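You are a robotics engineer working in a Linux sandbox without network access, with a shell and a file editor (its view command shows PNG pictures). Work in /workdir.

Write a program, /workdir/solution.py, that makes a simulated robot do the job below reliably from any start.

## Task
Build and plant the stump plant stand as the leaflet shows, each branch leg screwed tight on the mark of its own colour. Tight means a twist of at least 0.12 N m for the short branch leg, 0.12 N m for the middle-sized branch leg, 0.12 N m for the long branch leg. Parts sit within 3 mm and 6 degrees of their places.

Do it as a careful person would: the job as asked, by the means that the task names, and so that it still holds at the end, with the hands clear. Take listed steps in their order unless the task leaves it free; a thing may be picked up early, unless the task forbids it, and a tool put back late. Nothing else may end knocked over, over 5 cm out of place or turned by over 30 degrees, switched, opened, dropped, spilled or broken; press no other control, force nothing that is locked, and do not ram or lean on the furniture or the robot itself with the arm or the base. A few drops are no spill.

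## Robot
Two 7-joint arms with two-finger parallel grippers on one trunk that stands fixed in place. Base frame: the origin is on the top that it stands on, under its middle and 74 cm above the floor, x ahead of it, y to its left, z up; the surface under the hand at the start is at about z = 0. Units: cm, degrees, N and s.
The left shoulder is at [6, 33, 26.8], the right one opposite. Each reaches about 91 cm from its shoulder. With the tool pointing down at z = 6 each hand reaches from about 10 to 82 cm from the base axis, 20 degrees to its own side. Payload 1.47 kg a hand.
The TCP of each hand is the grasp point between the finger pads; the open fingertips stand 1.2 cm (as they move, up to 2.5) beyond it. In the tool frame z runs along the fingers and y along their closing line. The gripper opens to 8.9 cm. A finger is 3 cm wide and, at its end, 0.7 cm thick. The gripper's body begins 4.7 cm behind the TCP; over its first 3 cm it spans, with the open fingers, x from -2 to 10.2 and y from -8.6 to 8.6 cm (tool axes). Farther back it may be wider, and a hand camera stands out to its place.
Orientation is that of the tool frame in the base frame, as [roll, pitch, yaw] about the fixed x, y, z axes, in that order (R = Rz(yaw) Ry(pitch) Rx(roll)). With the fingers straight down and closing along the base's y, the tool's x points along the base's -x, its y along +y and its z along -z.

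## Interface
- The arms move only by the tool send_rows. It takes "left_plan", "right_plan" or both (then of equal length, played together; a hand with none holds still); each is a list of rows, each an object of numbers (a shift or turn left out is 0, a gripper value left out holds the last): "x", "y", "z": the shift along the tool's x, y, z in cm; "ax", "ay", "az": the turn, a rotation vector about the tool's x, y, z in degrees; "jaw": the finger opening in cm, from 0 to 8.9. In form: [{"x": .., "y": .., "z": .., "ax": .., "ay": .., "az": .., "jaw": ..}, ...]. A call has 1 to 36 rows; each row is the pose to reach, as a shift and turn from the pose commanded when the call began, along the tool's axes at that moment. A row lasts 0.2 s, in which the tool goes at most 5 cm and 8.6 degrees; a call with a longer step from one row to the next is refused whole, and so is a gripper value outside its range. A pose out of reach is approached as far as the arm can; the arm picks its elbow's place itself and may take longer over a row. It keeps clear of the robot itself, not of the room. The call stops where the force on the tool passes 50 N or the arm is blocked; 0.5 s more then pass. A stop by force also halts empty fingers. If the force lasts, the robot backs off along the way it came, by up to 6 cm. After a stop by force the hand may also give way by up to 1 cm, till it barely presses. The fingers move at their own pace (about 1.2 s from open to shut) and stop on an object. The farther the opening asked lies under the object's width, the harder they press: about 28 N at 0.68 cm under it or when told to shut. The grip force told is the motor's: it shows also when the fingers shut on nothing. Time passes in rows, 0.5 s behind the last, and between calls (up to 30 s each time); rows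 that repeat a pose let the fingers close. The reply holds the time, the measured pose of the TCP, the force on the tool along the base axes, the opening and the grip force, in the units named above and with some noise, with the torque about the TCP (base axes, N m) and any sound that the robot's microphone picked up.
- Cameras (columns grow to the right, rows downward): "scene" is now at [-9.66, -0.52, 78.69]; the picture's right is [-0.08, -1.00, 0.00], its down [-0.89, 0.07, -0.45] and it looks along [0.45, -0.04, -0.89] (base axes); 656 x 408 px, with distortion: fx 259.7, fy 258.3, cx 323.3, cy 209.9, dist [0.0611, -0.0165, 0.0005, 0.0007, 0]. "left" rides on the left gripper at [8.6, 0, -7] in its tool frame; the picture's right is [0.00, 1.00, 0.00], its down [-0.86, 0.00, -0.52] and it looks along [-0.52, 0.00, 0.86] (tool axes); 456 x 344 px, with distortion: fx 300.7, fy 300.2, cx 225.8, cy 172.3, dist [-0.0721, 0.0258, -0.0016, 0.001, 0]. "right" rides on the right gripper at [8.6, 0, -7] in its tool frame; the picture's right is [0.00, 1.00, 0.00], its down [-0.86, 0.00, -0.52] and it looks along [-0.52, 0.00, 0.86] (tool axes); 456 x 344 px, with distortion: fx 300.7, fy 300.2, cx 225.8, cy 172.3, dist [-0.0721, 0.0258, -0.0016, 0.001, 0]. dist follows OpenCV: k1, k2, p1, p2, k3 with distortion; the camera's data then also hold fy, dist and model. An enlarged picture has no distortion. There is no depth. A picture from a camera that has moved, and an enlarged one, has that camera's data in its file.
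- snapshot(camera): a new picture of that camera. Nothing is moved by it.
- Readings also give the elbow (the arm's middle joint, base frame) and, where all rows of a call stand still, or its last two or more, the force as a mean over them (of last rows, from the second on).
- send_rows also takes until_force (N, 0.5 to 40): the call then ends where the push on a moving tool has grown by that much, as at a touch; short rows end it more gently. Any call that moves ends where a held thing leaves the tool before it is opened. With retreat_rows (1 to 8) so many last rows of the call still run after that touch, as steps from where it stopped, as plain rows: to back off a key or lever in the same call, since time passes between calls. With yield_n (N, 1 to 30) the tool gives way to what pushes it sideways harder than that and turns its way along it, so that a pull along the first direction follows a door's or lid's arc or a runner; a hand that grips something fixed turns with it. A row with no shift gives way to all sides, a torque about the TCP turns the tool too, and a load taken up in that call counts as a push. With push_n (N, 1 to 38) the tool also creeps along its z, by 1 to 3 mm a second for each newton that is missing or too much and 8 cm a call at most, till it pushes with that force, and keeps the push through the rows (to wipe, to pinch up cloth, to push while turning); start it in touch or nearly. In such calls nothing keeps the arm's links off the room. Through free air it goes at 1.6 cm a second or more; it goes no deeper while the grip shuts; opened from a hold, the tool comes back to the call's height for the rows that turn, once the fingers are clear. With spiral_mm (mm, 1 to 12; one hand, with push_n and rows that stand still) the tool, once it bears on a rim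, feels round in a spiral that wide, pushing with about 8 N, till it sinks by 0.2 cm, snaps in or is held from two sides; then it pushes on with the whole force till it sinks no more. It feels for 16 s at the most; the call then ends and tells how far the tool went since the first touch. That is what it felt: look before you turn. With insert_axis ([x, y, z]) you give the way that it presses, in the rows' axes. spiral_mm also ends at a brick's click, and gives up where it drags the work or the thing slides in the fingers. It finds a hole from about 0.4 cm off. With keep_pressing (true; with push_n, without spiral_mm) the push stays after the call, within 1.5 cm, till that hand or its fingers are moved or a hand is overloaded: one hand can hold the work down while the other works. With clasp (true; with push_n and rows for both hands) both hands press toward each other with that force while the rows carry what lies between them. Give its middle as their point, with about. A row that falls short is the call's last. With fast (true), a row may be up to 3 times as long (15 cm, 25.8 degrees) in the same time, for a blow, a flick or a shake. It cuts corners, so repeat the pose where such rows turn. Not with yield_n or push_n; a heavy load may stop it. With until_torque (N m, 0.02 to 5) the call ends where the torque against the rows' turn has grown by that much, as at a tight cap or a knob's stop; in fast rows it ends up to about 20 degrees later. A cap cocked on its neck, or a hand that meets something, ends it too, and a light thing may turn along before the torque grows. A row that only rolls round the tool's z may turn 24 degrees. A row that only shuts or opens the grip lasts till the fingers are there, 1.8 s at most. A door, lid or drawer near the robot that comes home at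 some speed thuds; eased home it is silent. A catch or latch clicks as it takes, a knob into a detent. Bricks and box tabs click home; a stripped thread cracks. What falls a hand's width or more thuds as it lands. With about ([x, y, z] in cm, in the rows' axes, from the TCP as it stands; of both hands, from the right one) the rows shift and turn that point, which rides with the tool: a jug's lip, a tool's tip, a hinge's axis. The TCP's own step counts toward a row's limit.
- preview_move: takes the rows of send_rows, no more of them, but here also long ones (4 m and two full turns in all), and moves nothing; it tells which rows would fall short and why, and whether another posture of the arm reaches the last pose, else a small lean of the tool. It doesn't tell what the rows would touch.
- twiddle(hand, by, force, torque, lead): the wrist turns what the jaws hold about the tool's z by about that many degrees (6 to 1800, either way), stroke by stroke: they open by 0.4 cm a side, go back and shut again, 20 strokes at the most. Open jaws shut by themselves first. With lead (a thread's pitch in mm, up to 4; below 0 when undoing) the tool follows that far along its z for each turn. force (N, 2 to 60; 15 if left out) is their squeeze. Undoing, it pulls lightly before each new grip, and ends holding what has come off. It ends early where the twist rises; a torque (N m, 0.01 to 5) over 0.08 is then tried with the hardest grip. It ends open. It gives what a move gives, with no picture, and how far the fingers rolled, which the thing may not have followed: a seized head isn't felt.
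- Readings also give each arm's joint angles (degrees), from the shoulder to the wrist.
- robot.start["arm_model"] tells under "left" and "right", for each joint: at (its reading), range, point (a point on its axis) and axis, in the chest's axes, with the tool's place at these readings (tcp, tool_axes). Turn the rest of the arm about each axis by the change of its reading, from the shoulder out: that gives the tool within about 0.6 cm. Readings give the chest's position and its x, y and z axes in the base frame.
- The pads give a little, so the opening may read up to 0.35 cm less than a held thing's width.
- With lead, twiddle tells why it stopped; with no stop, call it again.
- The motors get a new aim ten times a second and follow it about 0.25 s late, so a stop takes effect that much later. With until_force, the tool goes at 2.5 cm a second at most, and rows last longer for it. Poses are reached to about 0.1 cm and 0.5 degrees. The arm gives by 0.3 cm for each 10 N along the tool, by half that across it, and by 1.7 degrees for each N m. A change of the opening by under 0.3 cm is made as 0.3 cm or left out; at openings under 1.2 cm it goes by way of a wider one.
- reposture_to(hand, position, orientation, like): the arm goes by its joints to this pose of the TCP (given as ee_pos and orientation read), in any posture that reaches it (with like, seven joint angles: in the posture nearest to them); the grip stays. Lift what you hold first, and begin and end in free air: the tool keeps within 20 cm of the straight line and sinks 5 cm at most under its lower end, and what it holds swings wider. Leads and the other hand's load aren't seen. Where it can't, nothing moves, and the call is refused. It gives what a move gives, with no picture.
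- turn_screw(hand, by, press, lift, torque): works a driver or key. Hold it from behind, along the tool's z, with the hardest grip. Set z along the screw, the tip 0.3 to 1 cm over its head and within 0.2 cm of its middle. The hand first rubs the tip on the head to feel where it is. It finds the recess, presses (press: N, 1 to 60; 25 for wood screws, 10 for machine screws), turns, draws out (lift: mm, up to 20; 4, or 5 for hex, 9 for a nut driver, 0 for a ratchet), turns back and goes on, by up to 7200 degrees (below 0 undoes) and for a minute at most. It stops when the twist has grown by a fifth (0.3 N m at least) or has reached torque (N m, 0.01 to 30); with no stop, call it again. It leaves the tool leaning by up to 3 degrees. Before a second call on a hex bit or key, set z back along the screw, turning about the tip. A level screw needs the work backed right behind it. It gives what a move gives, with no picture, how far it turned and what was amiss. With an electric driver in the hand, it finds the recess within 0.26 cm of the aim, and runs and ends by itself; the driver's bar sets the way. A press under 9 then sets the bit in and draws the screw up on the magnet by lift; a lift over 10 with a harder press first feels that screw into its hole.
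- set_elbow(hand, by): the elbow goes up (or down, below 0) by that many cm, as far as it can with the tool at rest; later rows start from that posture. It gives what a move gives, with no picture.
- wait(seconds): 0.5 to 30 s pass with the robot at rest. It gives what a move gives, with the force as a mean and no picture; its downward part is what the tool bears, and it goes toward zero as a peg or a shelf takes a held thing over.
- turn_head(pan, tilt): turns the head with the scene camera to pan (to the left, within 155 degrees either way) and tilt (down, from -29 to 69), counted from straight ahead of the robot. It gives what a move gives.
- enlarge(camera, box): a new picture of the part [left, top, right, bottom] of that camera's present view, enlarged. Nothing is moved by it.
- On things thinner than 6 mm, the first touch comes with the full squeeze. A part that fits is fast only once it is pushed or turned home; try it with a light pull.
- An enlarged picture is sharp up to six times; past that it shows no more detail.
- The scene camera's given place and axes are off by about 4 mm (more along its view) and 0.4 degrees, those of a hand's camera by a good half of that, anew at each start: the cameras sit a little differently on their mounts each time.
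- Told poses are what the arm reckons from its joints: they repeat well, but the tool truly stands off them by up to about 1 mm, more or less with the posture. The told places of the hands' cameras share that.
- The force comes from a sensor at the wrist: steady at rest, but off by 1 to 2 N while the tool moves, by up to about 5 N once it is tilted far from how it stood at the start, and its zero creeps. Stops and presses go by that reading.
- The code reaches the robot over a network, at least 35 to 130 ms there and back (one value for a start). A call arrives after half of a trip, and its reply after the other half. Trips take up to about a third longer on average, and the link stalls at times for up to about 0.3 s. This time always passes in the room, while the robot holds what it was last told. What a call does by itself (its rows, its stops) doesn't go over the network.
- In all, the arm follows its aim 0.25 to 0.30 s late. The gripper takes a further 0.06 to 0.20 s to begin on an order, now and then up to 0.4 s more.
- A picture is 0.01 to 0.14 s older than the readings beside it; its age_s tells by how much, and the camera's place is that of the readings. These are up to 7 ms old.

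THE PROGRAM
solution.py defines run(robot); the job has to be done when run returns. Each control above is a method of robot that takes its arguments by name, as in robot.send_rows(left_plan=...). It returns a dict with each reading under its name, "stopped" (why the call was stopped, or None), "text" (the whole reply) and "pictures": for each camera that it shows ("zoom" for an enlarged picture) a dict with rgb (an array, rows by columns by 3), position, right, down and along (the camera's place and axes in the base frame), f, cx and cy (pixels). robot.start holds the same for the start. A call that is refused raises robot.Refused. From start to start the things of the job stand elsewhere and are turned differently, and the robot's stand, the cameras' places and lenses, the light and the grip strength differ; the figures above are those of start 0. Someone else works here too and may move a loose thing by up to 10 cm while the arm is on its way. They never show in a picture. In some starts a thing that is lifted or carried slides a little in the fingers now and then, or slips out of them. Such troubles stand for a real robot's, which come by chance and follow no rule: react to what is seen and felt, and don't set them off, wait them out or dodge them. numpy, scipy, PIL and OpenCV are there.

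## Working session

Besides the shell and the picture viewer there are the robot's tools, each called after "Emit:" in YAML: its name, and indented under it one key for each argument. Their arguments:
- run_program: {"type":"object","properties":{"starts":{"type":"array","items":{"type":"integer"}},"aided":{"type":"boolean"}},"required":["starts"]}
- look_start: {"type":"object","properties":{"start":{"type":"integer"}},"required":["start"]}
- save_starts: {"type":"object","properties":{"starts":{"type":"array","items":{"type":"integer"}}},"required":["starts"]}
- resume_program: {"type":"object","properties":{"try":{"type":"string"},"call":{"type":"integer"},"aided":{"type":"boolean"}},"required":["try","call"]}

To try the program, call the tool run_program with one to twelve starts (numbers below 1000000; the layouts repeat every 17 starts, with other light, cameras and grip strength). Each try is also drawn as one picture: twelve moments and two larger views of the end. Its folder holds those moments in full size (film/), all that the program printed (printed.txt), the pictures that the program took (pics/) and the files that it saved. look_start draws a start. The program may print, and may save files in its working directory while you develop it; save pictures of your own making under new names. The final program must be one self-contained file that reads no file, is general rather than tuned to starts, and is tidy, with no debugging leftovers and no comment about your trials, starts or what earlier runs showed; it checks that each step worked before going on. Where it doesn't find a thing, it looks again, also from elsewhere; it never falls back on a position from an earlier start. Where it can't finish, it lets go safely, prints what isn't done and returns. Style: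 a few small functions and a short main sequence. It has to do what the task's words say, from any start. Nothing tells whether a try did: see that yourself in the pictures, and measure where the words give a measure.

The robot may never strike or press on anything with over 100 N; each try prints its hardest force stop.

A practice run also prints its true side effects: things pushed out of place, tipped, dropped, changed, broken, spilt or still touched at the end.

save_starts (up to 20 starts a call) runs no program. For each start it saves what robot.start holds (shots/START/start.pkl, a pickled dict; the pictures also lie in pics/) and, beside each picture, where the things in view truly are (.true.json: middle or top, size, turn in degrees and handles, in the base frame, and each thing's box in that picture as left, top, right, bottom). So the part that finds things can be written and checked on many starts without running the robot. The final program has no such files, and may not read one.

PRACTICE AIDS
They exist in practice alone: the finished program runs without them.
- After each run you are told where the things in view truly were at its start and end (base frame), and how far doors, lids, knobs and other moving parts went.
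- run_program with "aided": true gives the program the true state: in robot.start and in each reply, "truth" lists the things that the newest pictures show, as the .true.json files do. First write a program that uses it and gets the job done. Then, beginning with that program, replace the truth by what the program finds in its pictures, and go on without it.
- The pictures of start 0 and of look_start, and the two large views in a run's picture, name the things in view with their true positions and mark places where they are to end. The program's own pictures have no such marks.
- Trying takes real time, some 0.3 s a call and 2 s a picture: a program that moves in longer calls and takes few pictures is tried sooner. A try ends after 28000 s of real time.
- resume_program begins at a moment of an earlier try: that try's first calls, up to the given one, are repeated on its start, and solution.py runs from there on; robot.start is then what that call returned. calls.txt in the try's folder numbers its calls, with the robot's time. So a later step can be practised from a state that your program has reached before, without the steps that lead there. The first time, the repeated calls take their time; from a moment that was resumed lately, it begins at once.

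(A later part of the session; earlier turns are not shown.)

View /tmp/m.png

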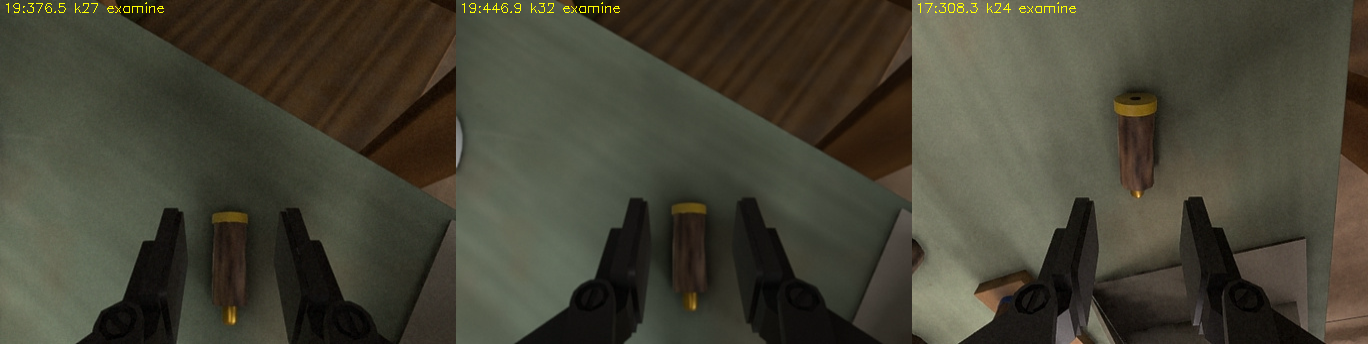

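```bash
cd /workdir; wc -l src/*.py; cat src/a_head.py src/b_shapes.py
```

```text
   72 src/a_head.py
  141 src/b_shapes.py
   28 src/c_colours.py
  247 src/c_vision.py
  116 src/d_arm.py
  267 src/e_scene.py
  252 src/f_robot.py
  592 src/g_task.py
 1715 total
"""Builds and plants the stump plant stand.

Lengths are in cm and angles in degrees; a pose is a 4x4 matrix in the base frame.
"""
import contextlib
import copy
import functools
import itertools
from collections import namedtuple

import cv2
import numpy as np
from scipy.optimize import minimize
from scipy.spatial.transform import Rotation

inv = np.linalg.inv
norm = np.linalg.norm


class Setback(Exception):
    """A step did not work and has to be taken again."""


class Changed(Setback):
    """A harmless setback after which the scene is still known."""


# ---------------------------------------------------------------- poses

def frame(position=(0, 0, 0), turn=(0, 0, 0)):
    """The pose with this position and rotation vector."""
    pose = np.eye(4)
    pose[:3, :3] = Rotation.from_rotvec(turn, degrees=True).as_matrix()
    pose[:3, 3] = position
    return pose


def twist(pose):
    """The position and rotation vector of a pose, as six numbers."""
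    return np.r_[pose[:3, 3], Rotation.from_matrix(pose[:3, :3]).as_rotvec(degrees=True)]


def spin(angle):
    return frame(turn=(0, 0, angle))


def lifted(pose, by):
    return frame((0, 0, by)) @ pose


def placed(pose, points):
    return np.asarray(points) @ pose[:3, :3].T + pose[:3, 3]


def heading(vector):
    return np.degrees(np.arctan2(vector[1], vector[0]))


def lean(pose):
    """The angle between a pose's z axis and the vertical."""
    return np.degrees(np.arccos(np.clip(pose[2, 2], -1, 1)))


def apart(one, other):
    """The level distance between two poses."""
    return norm(one[:2, 3] - other[:2, 3])


def hand_pose(position, yaw, tilt=0, bank=0):
    """Fingers down with the camera on the side of yaw; a tilt above 0 lowers the camera, a bank one of the fingers."""
    return frame(position, (0, 0, yaw)) @ frame(turn=(180 + bank, 0, 0)) @ frame(turn=(0, -tilt, 0))


# ---------------------------------------------------------------- the things

SIDES = 32


class Solid:
    """A surface lofted through rings (z, half size, colour up to the next ring), from the foot round to the top."""

    def __init__(self, rings, at=(0, 0), square=False, roll=0):
        angle = np.arange(SIDES) * 2 * np.pi / SIDES
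        unit = np.c_[np.cos(angle), np.sin(angle)]
        unit = unit / np.abs(unit).max(1, keepdims=True) if square else unit * 1.003
        coarse = np.array([np.r_[np.broadcast_to(size, 2), z] for z, size, _ in rings], float)
        step = max(0.5, np.ptp(coarse[:, 2]) / 12)
        cuts = np.ceil(np.abs(np.diff(coarse[:, 2])) / step).clip(1).astype(int)
        fine = np.vstack([np.linspace(a, b, n, endpoint=False) for a, b, n in zip(coarse, coarse[1:], cuts)]
                         + [coarse[-1]])
        self.pose = frame((*at, 0), (roll, 0, 0))
        self.band = np.repeat(np.arange(len(cuts)), cuts)
        self.colours = [colour for _, _, colour in rings[:-1]]
        self.points = np.dstack([fine[:, None, :2] * unit, np.tile(fine[:, 2:], SIDES)])
        rising = np.diff(fine[:, 2]) > 0
        self.floors, self.ceilings = fine[:-1, 2][rising], fine[1:, 2][rising]
        self.halves = np.maximum(fine[:-1, :2], fine[1:, :2])[rising]
        self.corners = self.halves.min(1) * (not square)

    def distance(self, points):
        """How far points in its own frame are from a stack of rounded slabs that encloses it."""
        out = np.abs(points[:, None, :2]) - self.halves + self.corners[:, None]
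        side = norm(out.clip(0), axis=2) + out.max(2).clip(None, 0) - self.corners
        over = np.maximum(self.floors - points[:, 2:], points[:, 2:] - self.ceilings)
        return (np.hypot(side.clip(0), over.clip(0)) + np.maximum(side, over).clip(None, 0)).min(1)


def leg_shape(length, colour):
    return [Solid([(0, 0, 'bark'), (0, 1.15, colour), (0.6, 1.15, colour), (0.6, 1.1, 'bark'),
                   (length, 1.1, 'bark'), (length, 0.48, 'yellow'), (length + 0.85, 0.48, 'yellow'),
                   (length + 1.05, 0.3, 'yellow'), (length + 1.05, 0, None)])]


def pot_shape(colour):
    return [Solid([(0, 0, colour), (0, 1.65, colour), (3.05, 2.1, colour), (3.05, 2.4, colour), (4.1, 2.4, colour),
                   (4.1, 2.05, colour), (0.55, 1.4, 'rough'), (0.55, 0, None)])]


def plant_shape(colour, outline):
    return [Solid([(0, 0, 'black'), (0, 1.3, 'black'), (3.1, 1.83, 'grey')] + [(z, r, colour) for z, r in outline])]


MARKS = {'red': -90, 'yellow': 30, 'blue': 150}
STUDS = {colour: spin(angle) @ frame((5, 0, 5)) for colour, angle in MARKS.items()}
STUMP = [Solid([(0, 8.2, 'rough'), (2, 7.6, 'bark'), (5, 7.15, 'bark'), (5, 6.8, 'wood'), (5, 0, None)])]
STUMP += [Solid([(0, 2, 'rough'), (1.2, 1.9, 'rough'), (3, 0, None)], placed(spin(angle), (8, 0, 0))[:2])
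          for angle in range(0, 360, 60)]
STUMP += [Solid([(5.01, 1.4, colour), (5.01, 0.3, 'yellow'), (5.8, 0.3, 'yellow'), (5.8, 0, None)], stud[:2, 3])
          for colour, stud in STUDS.items()]
STRIP = [Solid([(0, 0, 'wood'), (0, (8.5, 2.5), 'wood'), (1.2, (8.5, 2.5), 'wood'), (1.2, 0, None)], square=True)]
STRIP += [Solid([(1.21, 0.27, 'wood'), (2.1, 0.27, 'wood'), (2.1, 0, None)], (x, 0)) for x in (-6, 0, 6)]

SHAPES = {
    'leaflet': [Solid([(0, (21, 0.1), 'grey'), (30.5, (21, 0.1), None)], (0, -9.65), square=True, roll=-30),
                Solid([(0, (21, 9.5), 'rough'), (0.3, (21, 9.5), 'rough'), (0.3, 0, None)], square=True)],
    'wall': [Solid([(0, (20, 150), 'room'), (150, (20, 150), None)], (-20, 0), square=True)],
    'bench': [Solid([(0, (150, 40), 'room'), (16, (150, 40), 'room'), (16, (150, 25), 'room'), (40, (150, 25), None)],
                    (0, 40), square=True)],
    'post': [Solid([(0, 5.4, 'room'), (5.5, 5.4, 'room'), (9, 4.2, None)]),
             Solid([(8, (9.8, 2.8), 'room'), (12, (9.8, 2.8), None)], (-2.3, 0), square=True)],
    'stump': STUMP,
    'strip': STRIP,
    'slice': [Solid([(0, 0, 'wood'), (0, (3.95, 2.65), 'bark'), (0, (4.2, 2.9), 'bark'), (2, (4.2, 2.9), 'bark'),
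                     (2, (3.95, 2.65), 'wood'), (2, 1.85, 'wood'), (1.6, 1.85, 'wood'), (1.6, 0, None)])],
    'saucer': [Solid([(0, 0, 'grey'), (0, 1.7, 'grey'), (0.5, 1.7, 'grey'), (0.5, 2.62, 'grey'),
                      (1.6, 2.62, 'grey'), (1.6, 2.35, 'grey'), (0.55, 2.35, 'grey'), (0.55, 0, None)])],
    'orange pot': pot_shape('red'),
    'blue pot': pot_shape('blue'),
    'yellow pot': pot_shape('yellow'),
    'rosette': plant_shape('purple', [(3.1, 0.7), (4.3, 1.6), (5.8, 0.6), (5.8, 0)]),
    'barrel cactus': plant_shape('green', [(3.1, 1.0), (3.9, 1.55), (4.7, 1.7), (5.5, 1.5), (6.2, 0.8), (6.4, 0)]),
    'column cactus': plant_shape('teal', [(3.1, 1.15), (7.1, 1.15), (7.7, 0.8), (8, 0)]),
    'long leg': leg_shape(8.25, 'blue'),
    'middle leg': leg_shape(5.65, 'yellow'),
    'short leg': leg_shape(3.05, 'red'),
}


class Thing:
    """A part or a piece of furniture, with the pose of the middle of its foot."""

    def __init__(self, kind, pose, solids=None):
        self.kind, self.pose, self.solids = kind, pose, list(solids or SHAPES[kind])
        self.height, self.floor = self.solids[0].points[..., 2].max(), self.solids[0].points[-1, 0, 2]
        self.trust, self.error, self.setbacks = 0, np.inf, 0

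    def at(self, pose):
        return Thing(self.kind, pose, self.solids)

    def lofts(self):
        return [placed(self.pose @ solid.pose, solid.points) for solid in self.solids]

    def points(self):
        return np.vstack(self.lofts()).reshape(-1, 3)

    def middle(self):
        return placed(self.pose, (0, 0, self.height / 2))

    def radius(self):
        return norm(self.points() - self.middle(), axis=1).max()

    def shell(self):
        """Points on its surface, as a set of balls."""
        return np.pad(self.points()[::3], ((0, 0), (0, 1)))

    def turned(self, turn):
        """A copy that is turned about its middle."""
        return self.at(frame(self.middle(), turn) @ frame(-self.middle()) @ self.pose)

    def follow(self, seen):
        """Take over a newly seen pose, unless it only confirms one that was seen better."""
        if seen.error < 1.4 * self.error or norm(seen.middle() - self.middle()) > seen.error:
            self.pose, self.trust, self.error = seen.pose, seen.trust, seen.error

    def join(self, other):
        for solid in map(copy.copy, other.solids):
            solid.pose = inv(self.pose) @ other.pose @ solid.pose
            self.solids.append(solid)


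def gaps(balls, things):
    """For each set of balls (x, y, z, radius), its least distance from the things, counted up to 4 cm."""
    flat = balls.reshape(-1, 4)
    gap = np.full(len(flat), 4.0)
    for thing in things:
        points = thing.points()
        reach = flat[:, 3:] + 4
        near = np.flatnonzero(((flat[:, :3] > points.min(0) - reach) & (flat[:, :3] < points.max(0) + reach)).all(1))
        for solid in thing.solids if len(near) else ():
            distance = solid.distance(placed(inv(thing.pose @ solid.pose), flat[near, :3]))
            gap[near] = np.minimum(gap[near], distance - flat[near, 3])
    return gap.reshape(balls.shape[:-1]).min(-1)
```

```bash
cd /workdir; cat src/g_task.py
```

```text
# ---------------------------------------------------------------- looking for things

def cheapest(plans):
    return min(filter(None, plans), key=lambda plan: plan.cost + 1.5 * plan.hand.parked, default=None)


def take_in(scene, picture):
    scene.review(picture)
    scene.discover(picture)
    scene.tick_off(picture)


def locate_stand(scene, picture, others=(), but=None):
    """Bring the stand's pose up to date from a picture; raises if it does not show there."""
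    stand = scene.stand(but)
    for reach, angles in ((0.2, [0]), (2, [-8, 0, 8]), (12, range(-45, 46, 15))):
        score, seen = best_match([stand.turned((0, 0, angle)) for angle in angles], picture, reach)
        if reach > 2:
            score, seen = best_match([seen.turned((0, 0, angle)) for angle in (-6, 0, 6)], picture, 1.5)
        found = fit(seen, others, [picture], (0.3, 0.3, 0, 0, 0, 3), reach=0.5)
        if found.share > 0.55 and score > LIKELY:
            seen = scene.stump.at(found.pose)
            seen.error = picture.error(stand.middle())
            return scene.stump.follow(seen)
    raise Setback('the stand is not where it was')


def survey(cell):
    """Look over the whole table with the head, the arms out of the way."""
    scene = cell.scene
    for hand in cell.hands:
        hand.park()
    doubted, scene.unseen = scene.unseen, scene.spots(3, 2)
    picture = cell.close_overview()
    if scene.stump:
        with contextlib.suppress(Setback):
            locate_stand(scene, picture)
    take_in(scene, picture)
    scene.unseen = np.unique(np.vstack([doubted, scene.unseen]), axis=0)


def peer(cell):
    """Look with a hand at the part of the table that is most worth a look; False once all has been seen."""
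    scene = cell.scene
    if not len(scene.unseen):
        return False
    focus = scene.focus
    if focus is None:
        focus = np.median([thing.middle() for thing in scene.things() + scene.furniture[:1]], 0)
    nearby = (norm(scene.unseen[:, None] - scene.unseen, axis=2) < 9).sum(1)
    under = np.min([norm(scene.unseen - hand.arm.base, axis=1) for hand in cell.hands] + [norm(scene.unseen, axis=1)], 0)
    spot = scene.unseen[np.argmax(np.sqrt(nearby) - norm(scene.unseen - focus, axis=1) / 7 - 9 * (under < 8))]
    scene.unseen = scene.unseen[norm(scene.unseen - spot, axis=1) > 5]
    plan = cheapest(hand.plan_view(spot, 42, range(0, 360, 30), (-25, 0, 20)) for hand in cell.hands)
    if plan and plan.cost < 50:
        plan.hand.travel(plan)
        take_in(scene, plan.hand.look())
    return True


def search(cell, kind):
    """Look further and further, and if need be all over the table, until a thing of a kind shows well."""
    scene = cell.scene

    def trust():
        return max((thing.trust for thing in scene.loose if thing.kind == kind), default=0)

    for looks in range(60):
        if trust() > max(LIKELY, CERTAIN - looks / 25):
            return
        if not peer(cell):
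            survey(cell)
            scene.unseen = scene.spots(3, 2)
    raise Setback(f'the {kind} is nowhere to be seen')


def get_bearings(cell):
    scene = cell.scene
    for hand in cell.hands:
        hand.move(lifted(hand.pose, max(0, 40 - hand.pose[2, 3])))
    for hand in cell.hands:
        hand.park()
    scene.furnish([cell.overview(pan) for pan in (50, -60, -8)])
    survey(cell)
    for looks in range(40):
        if not scene.stump or looks < 4 and any(map(scene.missing, STOCK)):
            peer(cell)
    if not scene.stump:
        raise Setback('the stump is nowhere to be seen')


def calibrate(hand):
    """Find how the camera sits on the hand, from views of the stand from several sides."""
    scene, pictures = hand.scene, []
    top = max(part.middle()[2] for part in scene.built())
    for turn, distance in zip(range(0, 360, 90), (32, 22, 28, 22)):
        target = placed(scene.stump.pose, (0, 0, top / 2 + 3))
        plan = hand.plan_view(target, distance + top / 2, turn + np.arange(-30, 31, 15), (-15, 0))
        if plan and plan.cost < 50:
            hand.travel(plan)
            pictures.append(hand.look())
            locate_stand(scene, pictures[-1])
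    if len(pictures) > 1:
        found = fit(scene.stand(), [], pictures, (1, 1, 0, 0, 0, 3, 0.2, 0.2, 0.3, 0.2, 0.2, 0.2), reach=0.8)
        if found.share < 0.5:
            raise Setback('the views of the stand disagree')
        scene.stump.pose, hand.mount = found.pose, hand.mount @ found.mount
        for picture in pictures:
            picture.pose = picture.pose @ found.mount
            take_in(scene, picture)
    hand.calibrated = True


def examine(hand, thing):
    """Look closely at a loose thing and its neighbours; raises if it does not lie there as expected."""
    scene, picture, leaning = hand.scene, hand.look(), lean(thing.pose)
    scene.loose.remove(thing)
    scene.review(picture)
    seen = scene.scrutinise(thing, picture)
    thing.pose, thing.trust, thing.error = seen.pose, seen.trust, seen.error
    if seen.trust > LIKELY:
        scene.loose.append(thing)
    else:
        scene.lose(thing)
    scene.discover(picture)
    if seen.trust <= LIKELY or abs(lean(thing.pose) - leaning) > 8:
        raise Changed(f'the {thing.kind} does not lie as it seemed to')


# ---------------------------------------------------------------- picking up and setting down

# How a kind is held: the height of the grip on its axis, how far the fingertips reach past that and its width there;
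# and the leans at which it may be let go of, best first. Flat things that lean less than a right angle drop upright.
Grip = namedtuple('Grip', 'height depth width leans')
FLAT, POT, PLANT, LEG = (0, 50, 62, 72, 180), (0, 76, 95, 180), (0, 85), (0, 90)
GRIPS = {'short leg': Grip(2, 1, 2.2, LEG), 'middle leg': Grip(3.6, 1, 2.2, LEG), 'long leg': Grip(6, 1, 2.2, LEG),
         'slice': Grip(1.1, 0.7, 5.8, FLAT), 'saucer': Grip(1.1, 0.6, 5.1, FLAT), 'orange pot': Grip(3.5, 1.1, 4.75, POT),
         'blue pot': Grip(3.5, 1.1, 4.75, POT), 'yellow pot': Grip(3.5, 1.1, 4.75, POT),
         'rosette': Grip(4.5, 0.6, 3.7, PLANT), 'barrel cactus': Grip(4.8, 0.8, 3.4, PLANT),
         'column cactus': Grip(5.6, 1, 2.1, PLANT)}
PLAY, NARROW_PLAY = 1.5, 0.6
TILTS = (0, -20, 20, -33, 33, -50, 50)
AROUND = range(0, 360, 15)


def grasp_pose(thing, yaw, tilt, shallower=0):
    """The tool's pose for holding a thing, with the fingers' corners clear of what it lies on and of its foot."""
    grip, tip = GRIPS[thing.kind], fingertip(GRIPS[thing.kind].width)
    across = placed(spin(-yaw), thing.pose[:3, 1])
    bank = (heading(across[1:]) + 90) % 180 - 90 if thing.kind == 'slice' else 0
    pose = hand_pose(placed(thing.pose, (0, 0, grip.height)), yaw, tilt, bank)
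    pose = pose @ frame((-np.clip(tilt / 35, -1, 1) * 0.9, 0, grip.depth - tip))
    corners = list(itertools.product((-1.55, 1.55), (-grip.width / 2 - 1.4, grip.width / 2 + 1.4), [tip]))
    for up in [np.array([0, 0, 1])] + [thing.pose[:3, 2]] * int(45 < lean(thing.pose) < 135):
        pose = frame(up * max(0, (thing.points() @ up).min() + 0.3 - (placed(pose, corners) @ up).min())) @ pose
    return lifted(pose, shallower)


def grasp_yaws(thing):
    if thing.kind == 'slice':
        return heading(thing.pose[:, 1]) + np.array([90, 270])
    return heading(thing.pose[:, 2]) + np.array([0, 180]) if aslant(thing) else np.array(AROUND)


def from_above(pose, back=0, height=7):
    """The way down to a pose, from a hover that stands back so that the camera sees ahead of the fingers."""
    ahead = pose[:3, 0] * (1, 1, 0)
    return [frame(-back * ahead / norm(ahead)) @ lifted(pose, height), lifted(pose, height / 2), pose]


def plan_grasp(hand, thing, yaws, tilt):
    """A grasp with well opened fingers or, where there is no room for that, with a narrow and shallow one."""
    for play, shallower, cost in ((PLAY, 0, 0), (NARROW_PLAY, 0.4, 4)):
        approaches = [from_above(grasp_pose(thing, yaw, tilt, shallower)) for yaw in yaws]
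        plan = hand.plan(np.array(approaches), cost + abs(tilt) / 20, GRIPS[thing.kind].width + play,
                         hand.scene.things(but=thing), least=0.15 - 0.15 * min(thing.setbacks, 3) * (play < PLAY))
        if plan:
            return plan
    return None


def plan_placing(hand, held, goals, costs=0):
    """A plan that brings a thing, held like this, down on one of the goals."""
    approaches = [from_above(goal @ inv(held.pose), back=3) for goal in goals]
    return hand.plan(np.array(approaches), costs, GRIPS[held.kind].width + PLAY, hand.scene.things())


def free_spots(scene, near, takers):
    """Bare spots that one of the takers reaches well, those near a point and with the most room first."""
    spots = scene.spots(4, 11)
    spots = spots[np.any([np.abs(norm(spots - hand.arm.base, axis=1) - 49) < 18 for hand in takers], 0)]
    room = gaps(np.c_[spots + (0, 0, 2), np.full(len(spots), 8)][:, None], scene.things() + scene.furniture) + 8
    room = np.min([room, *(norm(spots - hand.arm.base, axis=1) - 12 for hand in takers[0].cell.hands),
                   norm(spots[:, None] - scene.unseen, axis=2).min(1, initial=99) + 6.5], 0)
    order = np.argsort(norm(spots - near, axis=1) - 5 * room)
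    return spots[order[room[order] > 6]]


def plan_setting_down(hand, held, spots):
    """A plan that puts a held thing on one of the first spots, as upright as the grasp allows."""
    upright = heading(-held.pose[2::-2, 2])
    for rank, leaning in enumerate(GRIPS[held.kind].leans):
        thing = held.at(hand_pose((0, 0, 0), 0, upright - np.sign(upright) * leaning) @ held.pose)
        posture = frame(-np.array([*thing.middle()[:2], thing.points()[:, 2].min()])) @ thing.pose
        body = carried((posture @ inv(held.pose))[None], BODY_BALLS)[0]
        for first in range(0, min(len(spots), 60), 20) if (body[:, 2] - body[:, 3]).min() > 0.15 else ():
            goals = [frame(spot, (0, 0, yaw)) @ posture for spot in spots[first:first + 20] for yaw in range(0, 360, 40)]
            plan = plan_placing(hand, held, goals, np.arange(len(goals)) // 9 / 12 + 8 * rank + abs(upright) / 30)
            if plan:
                return plan
    return None


def plan_relay(cell, thing, takers):
    """The grasp by either hand after which a thing can best be put down where one of the takers can lift it."""
    spots, yaws, best = free_spots(cell.scene, thing.middle(), takers), grasp_yaws(thing), None
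    grasps = [plan_grasp(hand, thing, some, tilt) for hand in cell.hands for tilt in TILTS
              for some in (yaws[:, None] if len(yaws) == 2 else [yaws])]
    for plan in sorted(filter(None, grasps), key=lambda plan: plan.cost):
        if not best or plan.cost + 2 < best.cost:
            onward = plan_setting_down(plan.hand, thing.at(inv(plan.poses[-1]) @ thing.pose), spots)
            best = cheapest([best, onward and plan._replace(cost=plan.cost + onward.cost)])
    return best


def pick_up(thing, plan):
    hand, grip = plan.hand, GRIPS[thing.kind]
    hand.travel(plan)
    examine(hand, thing)
    tilt, yaw = heading(-plan.poses[-1][2, 2::-2]), heading(plan.poses[-1][:, 1]) + 90
    yaws = [other for other in grasp_yaws(thing) if abs((other - yaw + 180) % 360 - 180) < 25]
    plan = yaws and plan_grasp(hand, thing, yaws, tilt)
    if not plan or apart(plan.poses[0], hand.pose) > 3 or np.abs(plan.joints - hand.joints).max() > 40:
        raise Changed(f'the {thing.kind} needs another grasp')
    hand.move(plan.poses[0], jaw=plan.width)
    hand.grip(plan.width)
    if hand.move(plan.poses[-1], 0.5, until_force=5) and hand.pose[2, 3] > plan.poses[-1][2, 3] + 0.4:
        raise Setback(f'the fingers met something on the way to the {thing.kind}')
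    hand.centre(lifted(plan.poses[-1], max(0, hand.pose[2, 3] - plan.poses[-1][2, 3] - 0.1)))
    held = inv(hand.pose) @ thing.pose
    hand.grip(0)
    if abs(hand.width - grip.width) > 1.2:
        raise Setback(f'the fingers missed the {thing.kind}')
    hand.scene.loose.remove(thing)
    hand.held, hand.held_width = thing.at(frame((0, -placed(held, (0, 0, grip.height))[1], 0)) @ held), hand.width
    hand.move(lifted(hand.pose, 7), 2.5)


def check_load(hand, picture):
    """Bring the pose of the held thing up to date, as it may have slid in the fingers."""
    found = fit(hand.load(), [], [picture], (0.04, 0.02, 0.5, 0, 2, 0), hand.pose, 0.6)
    if found.share > 0.4:
        hand.held.pose = inv(hand.pose) @ found.pose


def touch_down(hand, work, above):
    """Lower the held thing until it bears; gives its height over where it belongs."""
    hand.move(lifted(work, max(above + 1, hand.pose[2, 3] - work[2, 3] - 2)))
    if not hand.move(lifted(work, above), 0.4, until_force=4):
        hand.centre(lifted(work, above))
        hand.move(lifted(work, -1.2), 0.12, until_force=2.5)
    return hand.pose[2, 3] - work[2, 3]


def release(hand):
    """Open the fingers and draw them up and away; gives the thing as it was left."""
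    thing = hand.load()
    thing.trust, thing.error = 0.6, 0.3
    hand.let_go()
    hand.scene.loose.append(thing)
    hand.move(lifted(hand.pose, 7), 2.5)
    return thing


def set_down(hand, takers):
    """Put the held thing on a bare spot of the table, upright or on the way to that."""
    plan = plan_setting_down(hand, hand.held, free_spots(hand.scene, hand.pose[:3, 3], takers))
    if not plan:
        raise Setback(f'there is no room to put the {hand.held.kind} down')
    goal = plan.poses[-1] @ hand.held.pose
    hand.travel(plan)
    check_load(hand, hand.look())
    if touch_down(hand, goal @ inv(hand.held.pose), 0.7) > 2.5:
        raise Setback(f'the {hand.held.kind} met something on the way down')
    thing = release(hand)
    thing.pose = goal
    if aslant(thing):
        hand.scene.lose(thing)


def plan_shove(hand, thing, towards):
    """A plan for pushing a thing a little way into the open with shut fingers."""
    others, middle, approaches, costs = hand.scene.things(but=thing), thing.middle(), [], []
    height = (middle[2] if aslant(thing) else thing.points()[:, 2].min() + 0.5) + fingertip(0)
    for angle, side in itertools.product(range(0, 360, 30), (90, 270)):
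        way = spin(angle)[:3, 0]
        start = hand_pose((*(middle + way * (((thing.points() - middle) @ way).min() - 2))[:2], height), angle + side)
        approaches.append([lifted(start, 7), start, frame(4.5 * way) @ start])
        room = gaps(thing.shell()[None] + (*4 * way, 0), others + hand.scene.furniture)[0]
        costs.append(norm(middle + 4 * way - towards) / 2 - 2 * room + 50 * (hand.scene.inland(middle + 4 * way) < 5))
    return hand.plan(np.array(approaches), costs, 0, others)


def shove(cell, thing, takers):
    towards = [*free_spots(cell.scene, thing.middle(), takers), cell.scene.table[:3, 3]][0]
    plan = cheapest(plan_shove(hand, thing, towards) for hand in cell.hands)
    if not plan:
        raise Setback(f'no hand can get at the {thing.kind}')
    hand = plan.hand
    hand.travel(plan)
    hand.grip(0)
    if not hand.move(plan.poses[1], 0.5, until_force=5):
        hand.move(plan.poses[2], 0.5, until_force=7)
    cell.scene.lose(thing)
    hand.move(lifted(hand.pose, 7), 2.5)
    hand.grip(OPEN / 2)


def choose(cell, thing, takers):
    """What to lift next so as to get a thing, how, and whether it can go straight to the stand."""
    if lean(thing.pose) < 8:
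        plan = cheapest(plan_grasp(hand, thing, grasp_yaws(thing), 0) for hand in takers)
        if plan:
            return thing, plan, True
    for other in sorted(cell.scene.loose, key=lambda other: norm(other.middle() - thing.middle())):
        plan = other.kind in GRIPS and norm(other.middle() - thing.middle()) < 12 and plan_relay(cell, other, takers)
        if plan:
            return other, plan, False
    raise Setback(f'no hand can get at the {thing.kind}')


def spins(kind, goal):
    return [goal @ spin(angle) for angle in ((0, 180) if kind == 'slice' else AROUND)]


def fetch(cell, kind, seat):
    """Get a thing of this kind upright into a hand that can put it on its seat, and give that hand."""
    scene, model = cell.scene, Thing(kind, np.eye(4))
    held = model.at(inv(grasp_pose(model, 0, 0)))
    for _ in range(12):
        search(cell, kind)
        takers = [hand for hand in cell.hands if plan_placing(hand, held, spins(kind, scene.stump.pose @ seat))]
        if not takers:
            raise Setback(f'neither hand can bring the {kind} to its place')
        wanted = max((thing for thing in scene.loose if thing.kind == kind),
                     key=lambda thing: min(thing.trust, 0.6) - thing.setbacks / 5 + thing.pose[2, 3] / 20)
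        try:
            if wanted.setbacks % 3 == 2:
                shove(cell, wanted, takers)
                continue
            thing, plan, direct = choose(cell, wanted, takers)
            pick_up(thing, plan)
        except Changed:
            continue
        except Setback:
            wanted.setbacks += 1
            raise
        if direct and abs(plan.hand.width - GRIPS[kind].width) < 0.5:
            return plan.hand
        set_down(plan.hand, takers)
    wanted.setbacks += 1
    raise Setback(f'the {kind} keeps getting away')


# ---------------------------------------------------------------- building

COLUMNS = {'red': ('short leg', 'slice', 'saucer', 'orange pot', 'rosette'),
           'yellow': ('middle leg', 'slice', 'saucer', 'blue pot', 'barrel cactus'),
           'blue': ('long leg', 'slice', 'saucer', 'yellow pot', 'column cactus')}
# For each layer: how high its part hangs when it misses its seat, how high it may stay once it has found it,
# and how far off the middle it may seem to be.
Layer = namedtuple('Layer', 'missed seated off')
LAYERS = [Layer(0.8, 0.6, 0.5), Layer(1.05, 0.45, 0.25), Layer(0.4, 0.2, 0.22), Layer(1.05, 0.5, 0.2), Layer(1.05, 0.6, 0.6)]
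TIGHT = 0.2


def seat_of(mark, layer):
    """Where a layer's part belongs over a mark, in the stump's frame; slices lie along the stump's rim."""
    leg = Thing(COLUMNS[mark][0], np.eye(4)).height - 1.05
    return STUDS[mark] @ frame((0, 0, sum((leg, 1.6, 0.55, 0.55)[:layer])), (0, 0, 90))


def level(hand, goal):
    """The tool's pose, turned no further than needed, that has the held thing upright on a goal."""
    angle = heading((inv(goal) @ hand.load().pose)[:, 0])
    return goal @ spin(180 * round(angle / 180) if hand.held.kind == 'slice' else angle) @ inv(hand.held.pose)


def feel_for_seat(hand, work, seated):
    """Rub the held part round in a widening spiral under a light push until it sinks; tells whether it did."""
    for first in range(1, 40, 3):
        if hand.pose[2, 3] - work[2, 3] < seated:
            return True
        turn = np.arange(first, first + 3) ** 0.5 * 3.4
        shifts = placed(inv(hand.pose), placed(work, np.c_[np.cos(turn), np.sin(turn), 0 * turn] * turn[:, None] / 55))
        hand.send([{'x': x, 'y': y} for x, y, _ in shifts.tolist()], push_n=3)
    return False


def mount(hand, mark, layer):
    """Put the held part on its seat, let go, and check by eye that it sits there."""
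    scene, kind, seat, limits = hand.scene, hand.held.kind, seat_of(mark, layer), LAYERS[layer]
    plan = plan_placing(hand, hand.held, spins(kind, scene.stump.pose @ seat))
    if not plan:
        raise Setback(f'there is no way down to the place of the {kind}')
    hand.travel(plan)
    picture = hand.look()
    check_load(hand, picture)
    locate_stand(scene, picture, [hand.load()])
    work = level(hand, scene.stump.pose @ seat)
    if apart(work, plan.poses[-1]) > 1.5:
        raise Changed('the stand has moved')
    height = touch_down(hand, work, limits.missed + 0.3)
    if height > limits.seated and (layer > 2 or height > limits.missed + 0.4 or not feel_for_seat(hand, work, limits.seated)):
        raise Setback(f'the {kind} did not find its seat')
    hand.send([{}] * 3, push_n=3)
    part = release(hand)
    scene.loose.remove(part)
    scene.mounted[mark, layer] = part.at(seat)
    if not check_seat(scene, hand.look(), mark, layer):
        raise Changed(f'the {kind} does not sit in its place')


def check_seat(scene, picture, mark, layer, leeway=0):
    """Tell whether a picture shows a part on its seat; if not, it counts as loose again with all that is on it."""
    seat = scene.mounted[mark, layer]
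    locate_stand(scene, picture, [seat.at(scene.stump.pose @ seat.pose)], but=(mark, layer))
    goal = lifted(scene.stump.pose @ seat.pose, 0.4 * (mark not in scene.tight))
    seen = track(seat.at(goal), picture, 0.8, [scene.stand(but=(mark, layer)), *scene.loose])
    off = twist(inv(goal) @ seen.pose)
    if seen.trust > 0.15 and norm(off[:2]) < LAYERS[layer].off + leeway and abs(off[5]) < 4:
        return True
    for higher in range(layer, len(LAYERS)):
        if part := scene.mounted.pop((mark, higher), None):
            scene.lose(part.at(scene.stump.pose @ part.pose))
    if seen.trust > LIKELY:
        scene.loose.append(seen)
    return False


def inspect(cell):
    """Check by eye that the upper parts over each mark still sit on their seats."""
    scene = cell.scene
    for mark in COLUMNS:
        layers = [layer for layer in range(mark in scene.tight, len(LAYERS)) if (mark, layer) in scene.mounted]
        target = placed(scene.stump.pose @ seat_of(mark, max(layers, default=0)), (0, 0, 2))
        plan = layers and cheapest(hand.plan_view(target, 23, range(0, 360, 20), (0, -15)) for hand in cell.hands)
        if plan:
            plan.hand.travel(plan)
            picture = plan.hand.look()
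            for layer in reversed(layers):
                if check_seat(scene, picture, mark, layer, leeway=0.07) and layer < 4:
                    break
            take_in(scene, picture)


def roll(hand, angle, **options):
    count = int(abs(angle) / 23) + 1
    return hand.send([{'az': angle * k / count} for k in range(1, count + 1)], **options)


def wrist_room(hand, joints, width, things):
    """How far the wrist can roll back and on from a posture."""
    angles = np.arange(-340, 341, 5)
    joints = joints + np.outer(angles * hand.arm.mirror, np.eye(7)[6])
    gap = hand.clearance(joints, width, things, working=True)
    blocked = angles[(gap < min(0.5, gap[angles == 0][0] - 0.05)) | (np.abs(joints[:, 6]) > hand.arm.high[6] - 2)]
    return float(blocked[blocked < 0].max(initial=-345) + 5), float(blocked[blocked > 0].min(initial=345) - 5)


def twist_felt(hand):
    hand.send([{}] * 3)
    return hand.reading('ft_torque')[2]


def stroke(hand, centre, width, things):
    """Roll the open hand back, grip the leg and turn it on; tells whether the wrist felt that it is tight."""
    back, on = wrist_room(hand, hand.joints, width + PLAY, things)
    roll(hand, back)
    hand.centre(hand_pose(centre, heading(hand.pose[:, 0])))
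    zero, start = twist_felt(hand), hand.joints[6]
    hand.grip(0)
    if abs(hand.width - width) > 0.5:
        raise Setback('the fingers missed the leg')
    tight = False
    if roll(hand, on - back - 10, until_torque=0.1):
        for _ in range(12):
            tight = twist_felt(hand) - zero > TIGHT
            if tight or abs(hand.joints[6] - start) > on - back:
                break
            roll(hand, 3)
    hand.let_go()
    return tight


def plan_turning(hand, leg, yaws, things):
    """A grasp of a leg that costs the less, the longer the strokes are that it leaves room for."""
    approaches = [from_above(grasp_pose(leg, yaw, 0)) for yaw in yaws]
    plan = hand.plan(np.array(approaches), 0, GRIPS[leg.kind].width + PLAY, things)
    if not plan:
        return None
    back, on = wrist_room(hand, hand.arm.postures(plan.poses[-1:], [plan.joints])[0][0], plan.width, things)
    return plan._replace(cost=plan.cost + 1500 / (on - back + 1))


def tighten(cell, mark):
    """Screw a seated leg down, stroke by stroke."""
    scene, seat = cell.scene, cell.scene.mounted[mark, 0]
    leg, things = seat.at(lifted(scene.stump.pose @ seat.pose, 0.3)), scene.loose + [scene.stand(but=(mark, 0))]
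    plan = cheapest(plan_turning(hand, leg, yaws, things) for hand in cell.hands for yaws in np.reshape(AROUND, (4, -1)))
    if not plan:
        raise Setback(f'no hand can get at the {leg.kind} to turn it')
    hand = plan.hand
    hand.travel(plan)
    if not check_seat(scene, hand.look(), mark, 0):
        raise Changed(f'the {leg.kind} has left its stud')
    work = scene.stump.pose @ inv(things[-1].pose) @ plan.poses[-1]
    if apart(work, plan.poses[-1]) > 1.5:
        raise Changed('the stand has moved')
    hand.move(lifted(work, 7), jaw=plan.width)
    if hand.move(work, 0.5, until_force=5):
        raise Setback(f'the fingers met something on the way to the {leg.kind}')
    if not any(stroke(hand, work[:3, 3], GRIPS[leg.kind].width, things) for _ in range(30)):
        raise Setback(f'the {leg.kind} does not get tight')
    scene.tight.add(mark)
    hand.move(lifted(hand.pose, 7), 2.5)


def jobs(scene):
    """The marks and layers that are still to do, in the leaflet's order."""
    return [(mark, layer) for layer in range(len(LAYERS)) for mark in COLUMNS
            if (mark, layer) not in scene.mounted or layer == 0 and mark not in scene.tight]


def advance(cell):
    """Take the next step of the leaflet."""
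    mark, layer = jobs(cell.scene)[0]
    for hand in cell.hands:
        if not hand.calibrated:
            calibrate(hand)
    if (mark, layer) in cell.scene.mounted:
        tighten(cell, mark)
        print(f'The {COLUMNS[mark][layer]} is tight.')
    else:
        holding = [hand for hand in cell.hands if hand.held]
        mount(holding[0] if holding else fetch(cell, COLUMNS[mark][layer], seat_of(mark, layer)), mark, layer)
        print(f'The {COLUMNS[mark][layer]} sits over the {mark} mark.')
    if not jobs(cell.scene):
        inspect(cell)


def withdraw(cell):
    """Free the hands gently, put down what they hold and draw them back."""
    for hand in cell.hands:
        if not hand.parked:
            if not hand.held:
                hand.let_go()
            hand.move(lifted(hand.pose, np.clip(32 - hand.pose[2, 3], 0, 7)), 1.5)
            if hand.held:
                set_down(hand, cell.hands)
            hand.park()


def build(cell):
    """Work through the leaflet; after a setback, draw back and look at everything again first."""
    setbacks, shaken = 0, False
    while (shaken or jobs(cell.scene)) and setbacks < 30:
        try:
            if shaken:
                withdraw(cell)
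                survey(cell)
                inspect(cell)
                shaken = False
            else:
                advance(cell)
        except (Setback, cell.robot.Refused) as setback:
            print(f'Setback: {setback}.')
            setbacks, shaken = setbacks + 1, shaken or not isinstance(setback, Changed)


def run(robot):
    cell = Cell(robot)
    try:
        get_bearings(cell)
        build(cell)
        withdraw(cell)
    except (Setback, robot.Refused) as setback:
        print(f'Stopped: {setback}.')
    undone = [f'the {COLUMNS[mark][layer]} over the {mark} mark' for mark, layer in jobs(cell.scene)]
    print(f'Not done: {", ".join(undone)}.' if undone else 'The stand is built and planted.')
```

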